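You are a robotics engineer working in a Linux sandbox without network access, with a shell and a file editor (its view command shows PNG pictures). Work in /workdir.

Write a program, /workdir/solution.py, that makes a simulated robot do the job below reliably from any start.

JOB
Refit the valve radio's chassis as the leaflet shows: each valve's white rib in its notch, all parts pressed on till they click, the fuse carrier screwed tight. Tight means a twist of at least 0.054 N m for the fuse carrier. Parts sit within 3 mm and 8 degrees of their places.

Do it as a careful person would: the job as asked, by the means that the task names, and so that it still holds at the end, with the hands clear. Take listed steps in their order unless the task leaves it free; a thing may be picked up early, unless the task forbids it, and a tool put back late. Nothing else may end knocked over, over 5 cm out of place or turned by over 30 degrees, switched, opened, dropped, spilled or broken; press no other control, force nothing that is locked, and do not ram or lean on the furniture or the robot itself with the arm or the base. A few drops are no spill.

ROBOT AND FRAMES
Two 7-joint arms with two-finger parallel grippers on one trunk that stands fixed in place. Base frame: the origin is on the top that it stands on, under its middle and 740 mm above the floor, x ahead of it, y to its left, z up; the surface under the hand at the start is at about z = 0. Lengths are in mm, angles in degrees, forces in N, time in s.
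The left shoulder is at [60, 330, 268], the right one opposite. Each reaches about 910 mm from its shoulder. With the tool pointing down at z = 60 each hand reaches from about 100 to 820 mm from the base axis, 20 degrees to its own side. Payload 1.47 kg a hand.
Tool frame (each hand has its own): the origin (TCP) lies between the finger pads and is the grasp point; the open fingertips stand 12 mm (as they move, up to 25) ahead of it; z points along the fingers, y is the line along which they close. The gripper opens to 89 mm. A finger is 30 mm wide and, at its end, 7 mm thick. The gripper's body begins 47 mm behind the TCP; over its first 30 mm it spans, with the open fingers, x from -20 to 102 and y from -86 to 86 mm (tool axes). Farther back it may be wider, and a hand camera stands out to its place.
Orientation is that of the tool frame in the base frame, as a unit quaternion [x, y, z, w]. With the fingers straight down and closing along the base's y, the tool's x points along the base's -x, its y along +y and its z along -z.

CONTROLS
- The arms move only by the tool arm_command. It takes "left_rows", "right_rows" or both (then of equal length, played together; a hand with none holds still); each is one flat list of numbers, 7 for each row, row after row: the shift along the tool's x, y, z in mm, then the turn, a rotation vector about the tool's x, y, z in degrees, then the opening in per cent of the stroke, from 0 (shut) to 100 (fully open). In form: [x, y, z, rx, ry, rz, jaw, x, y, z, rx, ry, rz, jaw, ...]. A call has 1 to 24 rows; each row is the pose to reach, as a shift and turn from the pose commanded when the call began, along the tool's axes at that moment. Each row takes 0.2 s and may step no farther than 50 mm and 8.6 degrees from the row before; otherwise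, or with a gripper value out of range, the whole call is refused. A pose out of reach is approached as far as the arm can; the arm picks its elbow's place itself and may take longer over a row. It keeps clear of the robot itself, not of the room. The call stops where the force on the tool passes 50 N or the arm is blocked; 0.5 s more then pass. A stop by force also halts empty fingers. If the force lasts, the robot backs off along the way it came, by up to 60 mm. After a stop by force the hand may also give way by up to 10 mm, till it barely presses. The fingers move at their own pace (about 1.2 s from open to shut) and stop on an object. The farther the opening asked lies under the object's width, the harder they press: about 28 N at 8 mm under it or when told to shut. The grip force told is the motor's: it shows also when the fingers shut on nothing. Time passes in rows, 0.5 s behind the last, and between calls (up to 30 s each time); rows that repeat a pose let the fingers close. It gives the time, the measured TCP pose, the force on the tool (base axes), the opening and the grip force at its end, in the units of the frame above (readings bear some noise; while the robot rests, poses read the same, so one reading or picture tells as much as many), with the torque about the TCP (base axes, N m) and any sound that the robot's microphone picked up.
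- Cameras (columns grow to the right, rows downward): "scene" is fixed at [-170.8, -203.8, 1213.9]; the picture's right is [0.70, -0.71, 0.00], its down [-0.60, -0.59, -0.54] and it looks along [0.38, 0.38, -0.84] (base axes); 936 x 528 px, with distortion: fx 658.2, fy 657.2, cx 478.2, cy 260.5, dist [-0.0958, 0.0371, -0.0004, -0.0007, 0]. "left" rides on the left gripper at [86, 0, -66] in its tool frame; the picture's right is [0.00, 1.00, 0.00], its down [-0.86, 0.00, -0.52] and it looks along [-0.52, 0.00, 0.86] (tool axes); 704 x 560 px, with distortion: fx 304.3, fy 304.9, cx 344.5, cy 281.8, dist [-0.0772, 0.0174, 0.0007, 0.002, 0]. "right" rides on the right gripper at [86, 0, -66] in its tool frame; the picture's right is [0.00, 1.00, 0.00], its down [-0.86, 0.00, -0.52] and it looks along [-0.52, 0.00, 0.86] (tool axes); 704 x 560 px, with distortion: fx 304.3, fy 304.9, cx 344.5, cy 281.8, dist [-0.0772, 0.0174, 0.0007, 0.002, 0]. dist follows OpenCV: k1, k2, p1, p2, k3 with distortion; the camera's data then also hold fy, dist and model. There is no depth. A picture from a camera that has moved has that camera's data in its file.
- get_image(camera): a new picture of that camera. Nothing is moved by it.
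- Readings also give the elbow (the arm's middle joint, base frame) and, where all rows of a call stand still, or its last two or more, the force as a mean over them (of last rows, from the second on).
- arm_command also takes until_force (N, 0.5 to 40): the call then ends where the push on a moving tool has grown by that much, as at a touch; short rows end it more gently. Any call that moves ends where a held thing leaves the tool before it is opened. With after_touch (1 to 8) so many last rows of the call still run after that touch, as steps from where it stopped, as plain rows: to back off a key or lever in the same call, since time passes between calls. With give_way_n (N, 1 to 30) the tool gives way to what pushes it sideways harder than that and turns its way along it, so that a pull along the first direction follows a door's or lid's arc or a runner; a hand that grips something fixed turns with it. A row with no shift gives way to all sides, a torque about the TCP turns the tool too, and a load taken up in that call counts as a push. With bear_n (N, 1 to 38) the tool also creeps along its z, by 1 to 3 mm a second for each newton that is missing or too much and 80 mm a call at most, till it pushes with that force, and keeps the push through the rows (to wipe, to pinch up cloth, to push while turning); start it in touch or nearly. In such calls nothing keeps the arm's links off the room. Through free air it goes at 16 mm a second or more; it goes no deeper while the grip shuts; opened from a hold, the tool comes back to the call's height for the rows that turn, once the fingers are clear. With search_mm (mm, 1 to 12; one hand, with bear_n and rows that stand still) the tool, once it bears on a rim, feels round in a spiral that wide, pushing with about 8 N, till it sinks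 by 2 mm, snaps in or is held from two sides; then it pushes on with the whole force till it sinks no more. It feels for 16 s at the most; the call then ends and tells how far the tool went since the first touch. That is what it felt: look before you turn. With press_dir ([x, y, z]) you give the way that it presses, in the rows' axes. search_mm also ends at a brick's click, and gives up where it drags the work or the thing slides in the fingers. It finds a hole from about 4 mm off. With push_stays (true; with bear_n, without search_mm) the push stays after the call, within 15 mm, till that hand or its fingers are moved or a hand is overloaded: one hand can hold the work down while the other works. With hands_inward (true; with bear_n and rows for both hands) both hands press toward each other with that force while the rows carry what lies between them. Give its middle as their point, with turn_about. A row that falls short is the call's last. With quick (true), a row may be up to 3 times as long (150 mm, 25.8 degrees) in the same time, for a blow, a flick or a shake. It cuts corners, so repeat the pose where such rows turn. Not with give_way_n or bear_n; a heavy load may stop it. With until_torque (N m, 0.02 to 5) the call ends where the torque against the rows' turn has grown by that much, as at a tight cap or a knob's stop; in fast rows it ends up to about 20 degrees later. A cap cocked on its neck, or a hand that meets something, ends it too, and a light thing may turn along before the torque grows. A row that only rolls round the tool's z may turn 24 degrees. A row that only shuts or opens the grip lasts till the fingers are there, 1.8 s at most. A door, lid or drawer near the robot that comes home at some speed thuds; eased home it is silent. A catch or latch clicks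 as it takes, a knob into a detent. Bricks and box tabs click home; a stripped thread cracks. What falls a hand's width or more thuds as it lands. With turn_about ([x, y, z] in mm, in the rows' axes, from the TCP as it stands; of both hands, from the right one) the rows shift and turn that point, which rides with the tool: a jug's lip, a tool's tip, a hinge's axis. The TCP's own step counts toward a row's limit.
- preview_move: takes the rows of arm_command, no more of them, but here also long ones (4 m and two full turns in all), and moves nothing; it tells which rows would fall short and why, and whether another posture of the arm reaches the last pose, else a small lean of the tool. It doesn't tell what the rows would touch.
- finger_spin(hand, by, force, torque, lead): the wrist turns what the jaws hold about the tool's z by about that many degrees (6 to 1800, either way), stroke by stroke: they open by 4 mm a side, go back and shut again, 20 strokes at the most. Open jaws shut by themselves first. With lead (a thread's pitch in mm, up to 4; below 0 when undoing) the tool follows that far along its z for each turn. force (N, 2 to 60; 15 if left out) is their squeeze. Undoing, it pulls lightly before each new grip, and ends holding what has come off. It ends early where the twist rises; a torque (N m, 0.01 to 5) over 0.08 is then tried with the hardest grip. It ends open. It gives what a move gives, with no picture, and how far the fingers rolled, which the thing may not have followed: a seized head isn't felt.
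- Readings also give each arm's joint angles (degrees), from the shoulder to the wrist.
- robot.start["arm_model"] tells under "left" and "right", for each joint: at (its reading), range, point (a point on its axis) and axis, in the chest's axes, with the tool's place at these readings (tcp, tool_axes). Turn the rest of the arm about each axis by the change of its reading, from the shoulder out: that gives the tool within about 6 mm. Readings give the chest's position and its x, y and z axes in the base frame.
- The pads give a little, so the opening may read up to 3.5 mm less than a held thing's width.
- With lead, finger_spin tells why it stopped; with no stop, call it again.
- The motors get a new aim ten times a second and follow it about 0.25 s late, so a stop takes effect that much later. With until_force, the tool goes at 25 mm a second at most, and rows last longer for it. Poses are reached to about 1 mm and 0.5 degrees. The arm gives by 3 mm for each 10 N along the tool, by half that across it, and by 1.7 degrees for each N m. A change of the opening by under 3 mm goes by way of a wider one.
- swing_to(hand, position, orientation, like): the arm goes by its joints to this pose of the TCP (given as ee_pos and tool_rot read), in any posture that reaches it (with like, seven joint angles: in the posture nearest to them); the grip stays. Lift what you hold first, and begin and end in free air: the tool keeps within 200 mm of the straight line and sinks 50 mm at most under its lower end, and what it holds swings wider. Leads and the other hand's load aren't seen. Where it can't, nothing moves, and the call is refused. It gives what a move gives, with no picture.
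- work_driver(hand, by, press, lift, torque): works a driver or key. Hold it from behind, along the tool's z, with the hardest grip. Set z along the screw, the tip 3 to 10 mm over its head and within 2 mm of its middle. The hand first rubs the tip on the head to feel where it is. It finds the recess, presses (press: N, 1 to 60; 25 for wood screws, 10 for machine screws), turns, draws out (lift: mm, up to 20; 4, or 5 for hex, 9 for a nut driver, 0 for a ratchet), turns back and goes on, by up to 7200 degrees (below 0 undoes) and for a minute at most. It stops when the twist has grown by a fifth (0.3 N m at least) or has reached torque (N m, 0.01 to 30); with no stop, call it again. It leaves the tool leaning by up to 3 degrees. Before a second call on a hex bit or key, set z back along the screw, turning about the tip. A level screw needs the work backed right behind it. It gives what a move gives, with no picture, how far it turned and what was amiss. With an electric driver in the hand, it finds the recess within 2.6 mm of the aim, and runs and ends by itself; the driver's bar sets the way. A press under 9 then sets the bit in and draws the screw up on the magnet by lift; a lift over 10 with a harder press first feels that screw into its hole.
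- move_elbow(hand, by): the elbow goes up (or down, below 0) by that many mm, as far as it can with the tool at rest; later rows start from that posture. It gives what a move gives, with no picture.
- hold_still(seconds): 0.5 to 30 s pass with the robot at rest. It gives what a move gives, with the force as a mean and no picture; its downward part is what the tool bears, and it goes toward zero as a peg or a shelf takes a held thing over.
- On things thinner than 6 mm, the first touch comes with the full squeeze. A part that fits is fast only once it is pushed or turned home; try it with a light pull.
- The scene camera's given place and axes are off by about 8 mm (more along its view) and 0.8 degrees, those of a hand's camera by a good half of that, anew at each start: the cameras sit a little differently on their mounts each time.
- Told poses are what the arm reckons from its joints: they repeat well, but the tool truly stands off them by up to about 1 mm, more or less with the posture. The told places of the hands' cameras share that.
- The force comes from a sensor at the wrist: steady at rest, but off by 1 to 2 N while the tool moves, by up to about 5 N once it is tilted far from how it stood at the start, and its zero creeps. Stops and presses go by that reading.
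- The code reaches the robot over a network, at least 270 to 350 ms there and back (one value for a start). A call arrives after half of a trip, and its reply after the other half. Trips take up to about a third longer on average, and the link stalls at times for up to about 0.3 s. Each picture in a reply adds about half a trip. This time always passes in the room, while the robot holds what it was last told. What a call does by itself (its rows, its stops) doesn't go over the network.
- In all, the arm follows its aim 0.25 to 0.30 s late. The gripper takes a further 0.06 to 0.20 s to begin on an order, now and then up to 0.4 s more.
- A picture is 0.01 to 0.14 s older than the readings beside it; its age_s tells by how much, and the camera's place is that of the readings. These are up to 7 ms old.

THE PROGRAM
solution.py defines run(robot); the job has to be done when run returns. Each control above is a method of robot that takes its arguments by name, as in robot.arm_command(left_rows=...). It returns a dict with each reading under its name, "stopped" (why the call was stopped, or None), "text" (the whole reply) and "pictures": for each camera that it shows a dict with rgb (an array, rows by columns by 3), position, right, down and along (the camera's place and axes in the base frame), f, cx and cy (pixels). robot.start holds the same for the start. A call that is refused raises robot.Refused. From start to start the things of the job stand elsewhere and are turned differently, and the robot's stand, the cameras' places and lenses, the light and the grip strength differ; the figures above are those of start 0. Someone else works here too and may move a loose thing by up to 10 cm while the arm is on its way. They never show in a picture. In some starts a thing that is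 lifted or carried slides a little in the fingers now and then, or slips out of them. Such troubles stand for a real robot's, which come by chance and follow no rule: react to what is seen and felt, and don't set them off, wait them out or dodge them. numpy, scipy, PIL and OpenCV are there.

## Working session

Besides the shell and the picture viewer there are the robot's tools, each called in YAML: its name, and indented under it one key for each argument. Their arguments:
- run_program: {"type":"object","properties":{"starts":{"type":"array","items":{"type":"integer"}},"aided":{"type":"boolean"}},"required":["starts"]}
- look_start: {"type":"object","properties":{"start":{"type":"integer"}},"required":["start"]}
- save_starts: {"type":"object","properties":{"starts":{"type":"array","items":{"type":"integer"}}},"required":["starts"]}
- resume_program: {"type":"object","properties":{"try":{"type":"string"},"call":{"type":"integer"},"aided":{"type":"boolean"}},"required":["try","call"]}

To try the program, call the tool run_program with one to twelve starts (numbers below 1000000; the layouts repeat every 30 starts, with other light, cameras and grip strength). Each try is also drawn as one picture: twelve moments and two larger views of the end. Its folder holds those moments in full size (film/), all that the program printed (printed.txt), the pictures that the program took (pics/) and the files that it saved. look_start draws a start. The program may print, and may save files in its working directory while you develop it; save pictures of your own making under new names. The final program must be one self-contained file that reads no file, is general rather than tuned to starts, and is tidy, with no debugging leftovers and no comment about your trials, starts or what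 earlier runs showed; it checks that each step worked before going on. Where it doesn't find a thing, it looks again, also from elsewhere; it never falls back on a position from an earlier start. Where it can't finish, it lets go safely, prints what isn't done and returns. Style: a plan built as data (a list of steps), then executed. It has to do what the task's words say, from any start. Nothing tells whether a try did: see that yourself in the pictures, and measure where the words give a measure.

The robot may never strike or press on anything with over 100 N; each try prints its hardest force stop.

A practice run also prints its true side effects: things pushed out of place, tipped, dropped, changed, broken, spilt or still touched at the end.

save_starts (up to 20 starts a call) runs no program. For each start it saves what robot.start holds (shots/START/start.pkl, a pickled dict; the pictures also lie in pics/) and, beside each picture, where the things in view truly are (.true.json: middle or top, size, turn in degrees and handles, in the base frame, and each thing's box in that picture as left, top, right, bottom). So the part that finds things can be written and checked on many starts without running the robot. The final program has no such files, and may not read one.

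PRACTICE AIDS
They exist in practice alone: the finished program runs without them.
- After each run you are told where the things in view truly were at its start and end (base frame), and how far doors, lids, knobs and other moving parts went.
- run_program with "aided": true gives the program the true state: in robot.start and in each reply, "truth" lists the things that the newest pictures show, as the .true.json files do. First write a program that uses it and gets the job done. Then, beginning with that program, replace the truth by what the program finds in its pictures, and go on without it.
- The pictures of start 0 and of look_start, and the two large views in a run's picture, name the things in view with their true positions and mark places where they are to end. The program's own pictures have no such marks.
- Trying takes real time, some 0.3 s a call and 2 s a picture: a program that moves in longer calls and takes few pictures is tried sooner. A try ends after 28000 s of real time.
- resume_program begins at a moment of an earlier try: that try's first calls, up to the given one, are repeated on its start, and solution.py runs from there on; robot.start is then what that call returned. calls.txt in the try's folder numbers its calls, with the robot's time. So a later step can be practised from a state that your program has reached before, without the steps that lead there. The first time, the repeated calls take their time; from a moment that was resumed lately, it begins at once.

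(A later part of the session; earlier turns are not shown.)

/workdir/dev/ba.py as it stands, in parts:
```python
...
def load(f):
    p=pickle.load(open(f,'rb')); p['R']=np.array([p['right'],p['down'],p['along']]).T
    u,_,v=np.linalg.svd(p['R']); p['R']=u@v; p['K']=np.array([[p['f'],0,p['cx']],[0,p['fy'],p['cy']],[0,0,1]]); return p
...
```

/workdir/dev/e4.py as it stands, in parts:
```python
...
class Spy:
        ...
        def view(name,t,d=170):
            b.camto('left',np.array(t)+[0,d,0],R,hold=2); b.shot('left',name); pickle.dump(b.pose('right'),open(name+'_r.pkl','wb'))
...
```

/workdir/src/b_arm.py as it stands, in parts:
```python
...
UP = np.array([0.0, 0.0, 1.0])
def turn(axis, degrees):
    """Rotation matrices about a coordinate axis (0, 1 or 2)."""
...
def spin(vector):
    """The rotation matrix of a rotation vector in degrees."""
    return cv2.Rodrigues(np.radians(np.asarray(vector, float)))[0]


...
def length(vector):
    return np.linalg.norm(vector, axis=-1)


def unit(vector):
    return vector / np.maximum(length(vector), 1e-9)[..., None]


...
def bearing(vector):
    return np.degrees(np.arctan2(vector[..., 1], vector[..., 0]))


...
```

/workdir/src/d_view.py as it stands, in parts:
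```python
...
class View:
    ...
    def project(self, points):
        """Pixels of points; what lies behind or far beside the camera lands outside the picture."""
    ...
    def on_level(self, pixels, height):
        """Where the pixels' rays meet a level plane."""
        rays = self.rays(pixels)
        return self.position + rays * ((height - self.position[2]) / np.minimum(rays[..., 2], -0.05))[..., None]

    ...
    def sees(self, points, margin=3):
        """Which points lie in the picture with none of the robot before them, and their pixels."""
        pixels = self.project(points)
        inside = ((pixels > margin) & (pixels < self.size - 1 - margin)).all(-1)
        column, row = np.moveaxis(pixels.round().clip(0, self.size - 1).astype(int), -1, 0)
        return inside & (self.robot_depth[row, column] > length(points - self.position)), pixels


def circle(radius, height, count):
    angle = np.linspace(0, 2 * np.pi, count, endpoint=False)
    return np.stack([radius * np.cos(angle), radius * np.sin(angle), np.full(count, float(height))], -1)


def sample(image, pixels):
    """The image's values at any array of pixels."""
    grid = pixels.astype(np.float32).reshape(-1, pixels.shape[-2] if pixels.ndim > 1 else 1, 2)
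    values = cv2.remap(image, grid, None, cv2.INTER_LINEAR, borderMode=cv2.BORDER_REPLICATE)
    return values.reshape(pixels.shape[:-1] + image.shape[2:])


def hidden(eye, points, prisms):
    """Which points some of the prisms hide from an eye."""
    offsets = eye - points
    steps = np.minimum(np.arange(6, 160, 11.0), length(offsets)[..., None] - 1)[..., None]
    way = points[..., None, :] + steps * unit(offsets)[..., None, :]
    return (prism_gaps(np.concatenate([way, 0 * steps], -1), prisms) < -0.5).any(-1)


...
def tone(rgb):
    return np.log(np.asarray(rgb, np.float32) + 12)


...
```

```bash
cd /workdir; cat > src/g_parts.py <<'E'

@dataclass(eq=False)
class Thing:
    """One part, where it was last seen."""
    kind: Kind
    foot: np.ndarray
    axes: np.ndarray
    doubt: float = 0.0
    seen: int = 0
    stripes: np.ndarray = field(default_factory=lambda: np.zeros((2, 180)))
    failed: list = field(default_factory=list)

    @property
    def middle(self):
        return self.foot + self.axes[:, 2] * self.kind.height / 2

    @property
    def standing(self):
        return self.axes[2, 2] > 0.95

    def rings(self, count=24):
        return self.foot + self.kind.rings(count) @ self.axes.T

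    def prism(self):
        kind, top = self.kind, self.rings(8)[..., 2].max()
        if abs(self.axes[2, 2]) < 0.95:
            return prism(self.middle, (kind.height / 2, max(kind.radius, kind.breadth)), bearing(self.axes[:, 2]), top)
        if kind.breadth:
            return prism(self.middle, (kind.radius, kind.breadth), bearing(self.axes[:, 0]), top)
        return prism(self.middle, (0, 0), 0, top, kind.radius)

    def moved(self, change):
        """The same part shifted, and turned about its middle."""
        axes = spin(change[3:]) @ self.axes
        return Thing(self.kind, self.middle + change[:3] - axes[:, 2] * self.kind.height / 2, axes)


# ---------------------------------------------------------------- finding parts in a picture

def unpack_network():
    """The layers of the small network that tells the kinds of part from the background."""
    packed = zlib.decompress(base64.b85decode("".join(NETWORK.split())))
    layers, at = {}, 0
    for name, (taps, inputs, outputs) in NETWORK_SHAPE.items():
        scale, bias = np.frombuffer(packed, "<f2", 2 * outputs, at).astype(np.float32).reshape(2, -1)
        weights = np.frombuffer(packed, np.int8, taps * inputs * outputs, at + 4 * outputs)
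        layers[name] = weights.reshape(taps, inputs, outputs) * scale, bias
        at += 4 * outputs + weights.size
    return layers


def segment(layers, rgb):
    """At half size: each pixel's chances of background and of each kind, and its height on the part."""
    def mix(name, image):
        return image @ layers[name][0][0] + layers[name][1]

    def convolve(name, image, spread=1):
        (weights, bias), (rows, columns, _) = layers[name], image.shape
        padded = np.pad(np.maximum(image, 0), ((spread, spread), (spread, spread), (0, 0)))
        image = image + bias
        for tap, (i, j) in zip(weights, itertools.product((0, spread, 2 * spread), repeat=2)):
            image += padded[i:i + rows, j:j + columns] @ tap
        return image

    def gather(image, size):
        patches = np.lib.stride_tricks.sliding_window_view(image, (size, size, image.shape[2]))[::2, ::2]
        return patches.reshape(*patches.shape[:2], -1)

    rows, columns, _ = rgb.shape
    image = (tone(rgb) - np.float32((4.7, 4.5, 4.2))) @ np.float32(((0.6, 1.8, 1.5), (0.6, 0, -3), (0.6, -1.8, 1.5)))
    image = np.pad(image, ((1, 1 + -rows % 16), (1, 1 + -columns % 16), (0, 0)), "edge")
    levels = [convolve("e1", mix("stem", gather(image, 4)))]
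    for level in "234":
        levels.append(convolve("e" + level, mix("d" + level, gather(np.maximum(levels[-1], 0), 2))))
    image = convolve("f4", levels.pop(), 2)
    for level in "321":
        image = convolve("g" + level, levels.pop() + mix("u" + level, np.maximum(image, 0)).repeat(2, 0).repeat(2, 1))
    image = mix("out", np.maximum(image, 0))[:rows // 2, :columns // 2]
    odds = np.exp(image[..., :-1] - image[..., :-1].max(-1, keepdims=True))
    return odds / odds.sum(-1, keepdims=True), (image[..., -1].clip(-1, 1) + 1) / 2


class Sighting:
    """The parts in one picture: fits their shapes to the pixels that the network gives to their kind."""

    SLIDE, SLIDE_AND_TURN = np.eye(6)[[0, 1]], np.eye(6)[[0, 1, 5]]

    def __init__(self, view, layers, fixed):
        self.view, self.fixed = view, fixed
        self.chances, self.heights = segment(layers, view.rgb)
        self.labels = self.chances.argmax(-1)
        self.unclaimed = self.labels > 0

    def hulls(self, thing):
        """The thing's slices, each as its outline's corners in space and in the picture."""
        rings = thing.rings()
        slices = np.concatenate([rings[:-1], rings[1:]], 1)
        pixels = self.view.project(slices)
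        corners = [cv2.convexHull(each.astype(np.float32), returnPoints=False)[:, 0] for each in pixels]
        return [(slices[i, which], pixels[i, which]) for i, which in enumerate(corners)]

    def contour(self, thing):
        """Points on the thing's outline, and the outward direction in the picture at each."""
        hulls, points, normals = self.hulls(thing), [], []
        outward = [unit((np.roll(pixels, -1, 0) - pixels)[:, ::-1] * (1, -1)) for _, pixels in hulls]
        for (corners, pixels), directions in zip(hulls, outward):
            run = np.r_[0, np.cumsum(length(np.roll(pixels, -1, 0) - pixels))]
            edge, share = np.divmod(np.interp(np.arange(1, run[-1], 3), run, np.arange(len(run))), 1)
            edge = edge.astype(int)
            points.append(corners[edge] + share[:, None] * (np.roll(corners, -1, 0) - corners)[edge])
            normals.append(directions[edge])
        points, normals = np.concatenate(points), np.concatenate(normals)
        probes = self.view.project(points) + 0.3 * normals
        outer = np.all([(probes @ directions.T > (pixels * directions).sum(-1)).any(-1)
                        for (_, pixels), directions in zip(hulls, outward)], 0)
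        return points[outer], normals[outer]

    def silhouette(self, thing):
        mask = np.zeros(self.labels.shape, np.uint8)
        for _, pixels in self.hulls(thing):
            cv2.fillConvexPoly(mask, (8 * pixels - 4).round().astype(np.int32), 1, cv2.LINE_4, 4)
        return mask

    def in_sight(self, points):
        return self.view.sees(points)[0] & ~hidden(self.view.position, points, self.fixed)

    def refine(self, thing, moves, leash=30.0):
        """Shift and turn a thing, by these moves only, till its outline lies on the edge of its pixels."""
        own = np.dstack([self.chances[..., KINDS.index(thing.kind) + 1], self.chances[..., 0]])
        total, information = np.zeros(len(moves)), np.eye(len(moves)) / leash ** 2
        scale = self.view.focal[0] / length(thing.middle - self.view.position)
        fitted = thing.moved(np.zeros(6))
        for window in 3 + scale * np.array([7, 4, 2, 1]):
            points, normals = self.contour(fitted)
            seen = self.in_sight(points)
            if seen.sum() < 8:
                break
            points, normals = points[seen], normals[seen]
            pixels, steps = self.view.project(points), np.arange(-window, window + 0.1, 0.5)
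            inside, ground = np.moveaxis(sample(own, (pixels[:, None] + normals[:, None] * steps[:, None] - 0.5) / 2), -1, 0)
            lead, rows = inside - ground, np.arange(len(points))
            edges = (lead[:, :-1] > 0) & (lead[:, 1:] <= 0) & (inside[:, :-1] > 0.3)
            at = np.where(edges, abs(steps[:-1] + 0.25), np.inf).argmin(1)
            shifts = steps[at] + 0.5 * lead[rows, at] / np.maximum(lead[rows, at] - lead[rows, at + 1], 1e-6)
            flows = moves[:, None, :3] + np.cross(np.radians(moves[:, None, 3:]), points - fitted.middle)
            rates = ((self.view.project(points + 0.1 * flows) - pixels) * normals).sum(-1).T / 0.1
            change = np.zeros(len(moves))
            for _ in range(3):
                weights = edges.any(1) / (1 + ((shifts - rates @ change) / (0.25 * window)) ** 2) / 6
                information = rates.T @ (weights[:, None] * rates) + np.eye(len(moves)) / leash ** 2
                change = np.linalg.solve(information, rates.T @ (weights * shifts) - total / leash ** 2)
            total += change
            fitted = thing.moved(total @ moves)
        fitted.doubt = math.sqrt(np.linalg.inv(information)[:2, :2].trace()) + 0.3 / scale
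        return fitted

    def support(self, thing):
        """How much of the thing is in plain view, and how much of that is shown as its kind."""
        rings = thing.rings(8)
        rings = 0.7 * rings + 0.3 * rings.mean(1, keepdims=True)
        levels = np.linspace(0.1, 0.9, 7) * thing.kind.height
        shares = np.array([np.interp(levels, [z for z, _ in thing.kind.profile], row) for row in np.eye(len(rings))])
        points = np.tensordot(shares.T, rings, 1).reshape(-1, 3)
        column, row = (self.view.project(points) // 2).clip(0, self.view.size // 2 - 1).astype(int).T
        own = self.labels[row, column] == KINDS.index(thing.kind) + 1
        plain = self.in_sight(points) & (own | (self.labels[row, column] == 0))
        return plain.mean(), own[plain].mean() if plain.any() else 0.0

    def claim(self, thing):
        """Mark a thing's pixels as accounted for."""
        own = self.labels == KINDS.index(thing.kind) + 1
        self.unclaimed &= ~(own & (cv2.dilate(self.silhouette(thing), np.ones((5, 5))) > 0))

    def guesses(self, kind, pixels, heights, level):
        """Ways in which a part of this kind could make these pixels: standing, then lying."""
        votes = self.view.on_level(pixels, level + heights * kind.height)
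        few = votes[::1 + len(votes) // 150]
        crowd = length(few[:, None, :2] - few[:, :2]) < 1.2 * kind.radius + kind.breadth / 2
        foot = np.r_[few[crowd[crowd.sum(1).argmax()], :2].mean(0), level]
        foot[:2] += 0.4 * kind.radius * unit(foot - self.view.position)[:2]
        for yaw in np.arange(0, 360 / kind.symmetry, 30) if kind.breadth else [0]:
            yield Thing(kind, foot, turn(2, yaw))
        spots = self.view.on_level(pixels, level + kind.radius)
        middle = spots.mean(0)
        uphill = (heights - heights.mean()) @ (spots - middle)
        longest = np.linalg.svd(spots - middle, full_matrices=False)[2][0]
        for way in (longest * np.sign(longest @ uphill + 1e-9), uphill):
            axes = turn(2, bearing(way)) @ turn(1, 90)
            yield Thing(kind, middle - axes[:, 2] * kind.height / 2, axes)

    def agreement(self, thing, patch):
        """How well a thing's silhouette and the heights on it agree with a patch of pixels, 0 to 1."""
        mask = self.silhouette(thing) > 0
        row, column = np.nonzero(mask & patch)
        if len(row) < 4:
            return 0.0
        rays = self.view.rays(np.c_[column, row][::1 + len(row) // 100] * 2 + 0.5)
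        heights = self.heights[row, column][::1 + len(row) // 100] * thing.kind.height
        spines = thing.foot + heights[:, None] * thing.axes[:, 2] - self.view.position
        apart = length(np.cross(spines, rays)) - math.hypot(thing.kind.radius, thing.kind.breadth)
        plain, shown = self.support(thing)
        return shown * (plain > 0.2) * math.sqrt(len(row) / patch.sum()) * (apart < 3).mean()

    def things(self, levels):
        """The parts that account for the unclaimed pixels; levels tells what a spot may stand on."""
        found = []
        for label in np.unique(self.labels[self.unclaimed]):
            kind = KINDS[label - 1]
            for _ in range(6):
                count, patches, sizes, _ = cv2.connectedComponentsWithStats(
                    (self.unclaimed & (self.labels == label)).astype(np.uint8))
                if count < 2 or sizes[1:, cv2.CC_STAT_AREA].max() < 10:
                    break
                patch = patches == 1 + sizes[1:, cv2.CC_STAT_AREA].argmax()
                thing = self.explain(kind, patch, levels)
                if thing:
                    found.append(thing)
                    self.claim(thing)
                else:
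                    self.unclaimed &= ~patch
        return found

    def explain(self, kind, patch, levels):
        row, column = np.nonzero(patch)
        pixels, best, chosen = np.c_[column, row] * 2 + 0.5, 0.5, None
        for level in (0.0, PLATE_TOP):
            spot = self.view.on_level(pixels.mean(0), level + kind.radius)
            scale = self.view.focal[0] / length(spot - self.view.position)
            if scale < 0.4 or level not in levels(spot) or 4 * len(row) < 0.6 * (scale * kind.radius) ** 2:
                continue
            for guess in self.guesses(kind, pixels, self.heights[row, column], level):
                if guess.standing or best < 0.85:
                    thing = self.refine(guess, self.SLIDE if guess.standing and not kind.breadth else self.SLIDE_AND_TURN)
                    score = self.agreement(thing, patch) - 0.06 * (not thing.standing) - 0.06 * (level > 0)
                    if score > best:
                        best, chosen = score, thing
        if chosen:
            chosen.doubt += 20 * max(0.0, 0.9 - best)
        return chosen

    def stripes(self, thing):
        """Round a standing valve's base, in steps of 2 degrees: weighted whiteness, and the weights."""
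        outward = circle(1, 0, 180)
        points = thing.foot + 13.2 * outward[:, None] + np.array([3.0, 5.5, 8, 10.5])[:, None] * UP
        offsets = self.view.position - points
        facing = (unit(offsets) * outward[:, None]).sum(-1)
        eave = max((radius - 13.2) / (height - 10.5) for height, radius in thing.kind.profile[2:])
        pixels = self.view.project(points)
        labels = sample(self.chances[..., KINDS.index(thing.kind) + 1], (pixels - 0.5) / 2)
        plain = (self.in_sight(points) & (labels > 0.3)).all(1) & (facing[:, 0] > 0.22 + 0.6 * eave)
        whiteness = np.sort(tone(sample(self.view.smooth, pixels).min(-1)), 1)[:, :2].mean(1)
        if plain.sum() < 20:
            return np.zeros((2, 180))
        weights = plain * (facing[:, 0] * self.view.focal[0] / length(offsets[:, 0])) ** 4
        return np.array([weights * (whiteness - np.percentile(whiteness[plain], 30)), weights])


def rib_bearing(stripes):
    """Where the white rib points, or None where it has not been seen."""
    whiteness = stripes[0] / (stripes[1] + 1e-4)
    peak = np.convolve(np.tile(whiteness, 3), np.ones(5), "same")[180:360].argmax()
    near = np.arange(peak - 7, peak + 8)
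    if whiteness[peak] < 0.4:
        return None
    return 2 * np.average(near, weights=np.maximum(whiteness[near % 180] - 0.5 * whiteness[peak], 0))
E
cat > dev/packnet.py <<'E'
import pickle,sys,zlib,base64,numpy as np
sys.path.insert(0,'/workdir/dev'); from net import SPEC
P=pickle.load(open(sys.argv[1],'rb')); L=int(sys.argv[2]); b=b''
for k,(t,i,o) in SPEC.items():
    W=P[k]; lv=L*(4 if k in('stem','out') else 1); sc=np.maximum(np.sqrt((W**2).mean((0,1)))*3/lv,abs(W).max((0,1))/127).astype('<f2')
    b+=sc.tobytes()+P[k+'b'].astype('<f2').tobytes()+(W/sc.astype('f4')).round().clip(-127,127).astype('i1').tobytes()
z=zlib.compressobj(9,8,15,9,zlib.Z_HUFFMAN_ONLY); s=base64.b85encode(z.compress(b)+z.flush()).decode()
items=[f'"{k}": {v}' for k,v in SPEC.items()]; rows=[', '.join(items[i:i+4]) for i in range(0,len(items),4)]
open('/workdir/src/y_net.py','w').write('\n\n# ---------------------------------------------------------------- the network\'s layers: taps, inputs, outputs; its weights\n\nNETWORK_SHAPE = {\n    '+',\n    '.join(rows)+'}\nNETWORK = """\n'+'\n'.join(s[i:i+120] for i in range(0,len(s),120))+'\n"""\n'); print(len(s))
E
cat /tmp/train1.log
```

```text
682 64161
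30 4 loss 0.1575 h 0.333 miss 1.000 fp 0.008
250 28 loss 0.7407 h 0.232 miss 0.886 fp 0.292
500 55 loss 0.6313 h 0.204 miss 0.726 fp 0.300
750 83 loss 0.5596 h 0.198 miss 0.659 fp 0.289
```

```bash
cd /workdir; tail -n 30 /tmp/train1.log; ps aux | grep net.py | head -3; ls -la src dev data | head -100; wc -l src/*.py
```

```text
2750 303 loss 0.4241 h 0.184 miss 0.501 fp 0.254
3000 334 loss 0.4159 h 0.177 miss 0.501 fp 0.263
3250 363 loss 0.3968 h 0.177 miss 0.484 fp 0.259
3500 390 loss 0.4142 h 0.169 miss 0.468 fp 0.239
3750 418 loss 0.4067 h 0.175 miss 0.480 fp 0.261
4000 446 loss 0.4205 h 0.172 miss 0.478 fp 0.255
4250 475 loss 0.4053 h 0.178 miss 0.470 fp 0.243
4500 502 loss 0.3771 h 0.170 miss 0.445 fp 0.230
4750 530 loss 0.3645 h 0.163 miss 0.433 fp 0.228
5000 558 loss 0.3753 h 0.169 miss 0.448 fp 0.236
5250 586 loss 0.3530 h 0.163 miss 0.414 fp 0.234
5500 615 loss 0.3497 h 0.164 miss 0.420 fp 0.229
5750 643 loss 0.3444 h 0.160 miss 0.411 fp 0.219
6000 671 loss 0.3430 h 0.159 miss 0.392 fp 0.215
6250 700 loss 0.3063 h 0.158 miss 0.363 fp 0.194
6500 727 loss 0.3054 h 0.146 miss 0.345 fp 0.188
6750 754 loss 0.2963 h 0.147 miss 0.341 fp 0.184
7000 782 loss 0.2766 h 0.143 miss 0.313 fp 0.173
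7250 810 loss 0.2673 h 0.143 miss 0.320 fp 0.174
7500 837 loss 0.2825 h 0.139 miss 0.320 fp 0.173
7750 866 loss 0.2727 h 0.138 miss 0.299 fp 0.163
8000 894 loss 0.2704 h 0.136 miss 0.292 fp 0.155
8250 922 loss 0.2538 h 0.135 miss 0.287 fp 0.162
8500 950 loss 0.2363 h 0.129 miss 0.264 fp 0.147
8750 979 loss 0.2264 h 0.127 miss 0.248 fp 0.146
9000 1008 loss 0.2252 h 0.126 miss 0.238 fp 0.136
9250 1037 loss 0.2061 h 0.122 miss 0.228 fp 0.126
9500 1068 loss 0.2052 h 0.119 miss 0.217 fp 0.123
9750 1098 loss 0.1897 h 0.116 miss 0.211 fp 0.117
10000 1129 loss 0.1911 h 0.114 miss 0.205 fp 0.117
agent     3801  0.0  0.0   4320  2640 ?        S    10:35   0:00 grep net.py
data:
total 129388
drwxr-xr-x 2 agent agent    4096 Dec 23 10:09 .
drwxr-xr-x 9 agent agent    4096 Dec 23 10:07 ..
-rw-r--r-- 1 agent agent 4156880 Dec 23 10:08 s0.pkl
-rw-r--r-- 1 agent agent 4739140 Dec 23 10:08 s1.pkl
-rw-r--r-- 1 agent agent 4641710 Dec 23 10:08 s10.pkl
-rw-r--r-- 1 agent agent 3944076 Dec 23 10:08 s11.pkl
-rw-r--r-- 1 agent agent 4091236 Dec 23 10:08 s12.pkl
-rw-r--r-- 1 agent agent 4968432 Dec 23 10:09 s13.pkl
-rw-r--r-- 1 agent agent 3393860 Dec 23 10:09 s14.pkl
-rw-r--r-- 1 agent agent 4754862 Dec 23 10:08 s15.pkl
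-rw-r--r-- 1 agent agent 4469904 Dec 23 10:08 s16.pkl
-rw-r--r-- 1 agent agent 4722668 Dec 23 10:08 s17.pkl
-rw-r--r-- 1 agent agent 4157246 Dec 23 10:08 s18.pkl
-rw-r--r-- 1 agent agent 4537530 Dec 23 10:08 s19.pkl
-rw-r--r-- 1 agent agent 4182186 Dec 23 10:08 s2.pkl
-rw-r--r-- 1 agent agent 4348809 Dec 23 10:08 s20.pkl
-rw-r--r-- 1 agent agent 4523097 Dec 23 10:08 s21.pkl
-rw-r--r-- 1 agent agent 4458411 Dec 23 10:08 s22.pkl
-rw-r--r-- 1 agent agent 3942118 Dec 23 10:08 s23.pkl
-rw-r--r-- 1 agent agent 5133865 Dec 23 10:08 s24.pkl
-rw-r--r-- 1 agent agent 4778134 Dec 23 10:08 s25.pkl
-rw-r--r-- 1 agent agent 3814471 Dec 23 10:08 s26.pkl
-rw-r--r-- 1 agent agent 4652558 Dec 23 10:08 s27.pkl
-rw-r--r-- 1 agent agent 3868209 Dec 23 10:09 s28.pkl
-rw-r--r-- 1 agent agent 4437561 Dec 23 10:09 s29.pkl
-rw-r--r-- 1 agent agent 4314948 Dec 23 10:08 s3.pkl
-rw-r--r-- 1 agent agent 4809699 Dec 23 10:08 s4.pkl
-rw-r--r-- 1 agent agent 4420094 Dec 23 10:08 s5.pkl
-rw-r--r-- 1 agent agent 4520114 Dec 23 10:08 s6.pkl
-rw-r--r-- 1 agent agent 4157284 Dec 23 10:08 s7.pkl
-rw-r--r-- 1 agent agent 4780137 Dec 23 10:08 s8.pkl
-rw-r--r-- 1 agent agent 4709238 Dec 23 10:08 s9.pkl

dev:
total 60456
drwxr-xr-x 2 agent agent     4096 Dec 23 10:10 .
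drwxr-xr-x 9 agent agent     4096 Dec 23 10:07 ..
-rw-r--r-- 1 agent agent     5069 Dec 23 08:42 ba.py
-rw-r--r-- 1 agent agent 47346565 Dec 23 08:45 ba8.pkl
-rw-r--r-- 1 agent agent   129880 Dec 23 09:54 cal.pkl
-rw-r--r-- 1 agent agent      524 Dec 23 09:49 core.py
-rw-r--r-- 1 agent agent     1243 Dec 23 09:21 drift.py
-rw-r--r-- 1 agent agent      568 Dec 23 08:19 e1.py
-rw-r--r-- 1 agent agent     1111 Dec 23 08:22 e2.py
-rw-r--r-- 1 agent agent     1259 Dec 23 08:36 e3.py
-rw-r--r-- 1 agent agent     6206 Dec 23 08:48 e4.py
-rw-r--r-- 1 agent agent     2618 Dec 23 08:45 fitc.py
-rw-r--r-- 1 agent agent     2825 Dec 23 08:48 kin.py
-rw-r--r-- 1 agent agent      973 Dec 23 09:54 lab0.py
-rw-r--r-- 1 agent agent     3563 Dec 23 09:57 lab1.py
-rw-r--r-- 1 agent agent     4968 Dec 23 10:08 labels.py
-rw-r--r-- 1 agent agent      842 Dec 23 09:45 lay.py
-rw-r--r-- 1 agent agent    58199 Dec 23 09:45 layouts.json
-rw-r--r-- 1 agent agent      809 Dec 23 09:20 leaf.json
-rw-r--r-- 1 agent agent 13867452 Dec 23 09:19 leaf.pkl
-rw-r--r-- 1 agent agent     1428 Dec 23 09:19 leaf.py
-rw-r--r-- 1 agent agent     2695 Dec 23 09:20 leaf2.py
-rw-r--r-- 1 agent agent     1836 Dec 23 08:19 lib0.py
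-rw-r--r-- 1 agent agent     1123 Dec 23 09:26 mock0.py
-rw-r--r-- 1 agent agent     7033 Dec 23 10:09 net.py
-rw-r--r-- 1 agent agent      954 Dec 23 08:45 orth.py
-rw-r--r-- 1 agent agent     1431 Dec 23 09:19 ov.py
-rw-r--r-- 1 agent agent      977 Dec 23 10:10 packnet.py
-rw-r--r-- 1 agent agent    74594 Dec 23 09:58 parts.json
-rw-r--r-- 1 agent agent     2747 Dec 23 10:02 room.json
-rw-r--r-- 1 agent agent     3004 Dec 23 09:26 s1.py
-rw-r--r-- 1 agent agent      913 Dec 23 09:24 t1.py
-rw-r--r-- 1 agent agent      637 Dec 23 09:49 t2.py
-rw-r--r-- 1 agent agent     1999 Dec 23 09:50 t3.py
-rw-r--r-- 1 agent agent      702 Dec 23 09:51 t4.py
-rw-r--r-- 1 agent agent     1610 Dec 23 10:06 t5.py
-rw-r--r-- 1 agent agent     1022 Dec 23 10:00 t6.py
-rw-r--r-- 1 agent agent      977 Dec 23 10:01 t7.py
-rw-r--r-- 1 agent agent      787 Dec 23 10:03 t8.py
-rw-r--r-- 1 agent agent      787 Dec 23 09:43 vw.py
-rw-r--r-- 1 agent agent   258047 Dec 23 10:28 w1.pkl

src:
total 76
drwxr-xr-x 2 agent agent  4096 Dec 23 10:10 .
drwxr-xr-x 9 agent agent  4096 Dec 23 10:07 ..
-rw-r--r-- 1 agent agent   526 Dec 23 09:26 a_head.py
-rw-r--r-- 1 agent agent  9350 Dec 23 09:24 b_arm.py
-rw-r--r-- 1 agent agent  9679 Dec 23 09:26 c_move.py
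-rw-r--r-- 1 agent agent 14167 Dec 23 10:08 d_view.py
-rw-r--r-- 1 agent agent  2490 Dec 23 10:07 e_room.py
-rw-r--r-- 1 agent agent  2642 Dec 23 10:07 f_kinds.py
-rw-r--r-- 1 agent agent 14236 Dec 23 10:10 g_parts.py
   19 src/a_head.py
  197 src/b_arm.py
  192 src/c_move.py
  271 src/d_view.py
   43 src/e_room.py
   49 src/f_kinds.py
  265 src/g_parts.py
 1036 total
```

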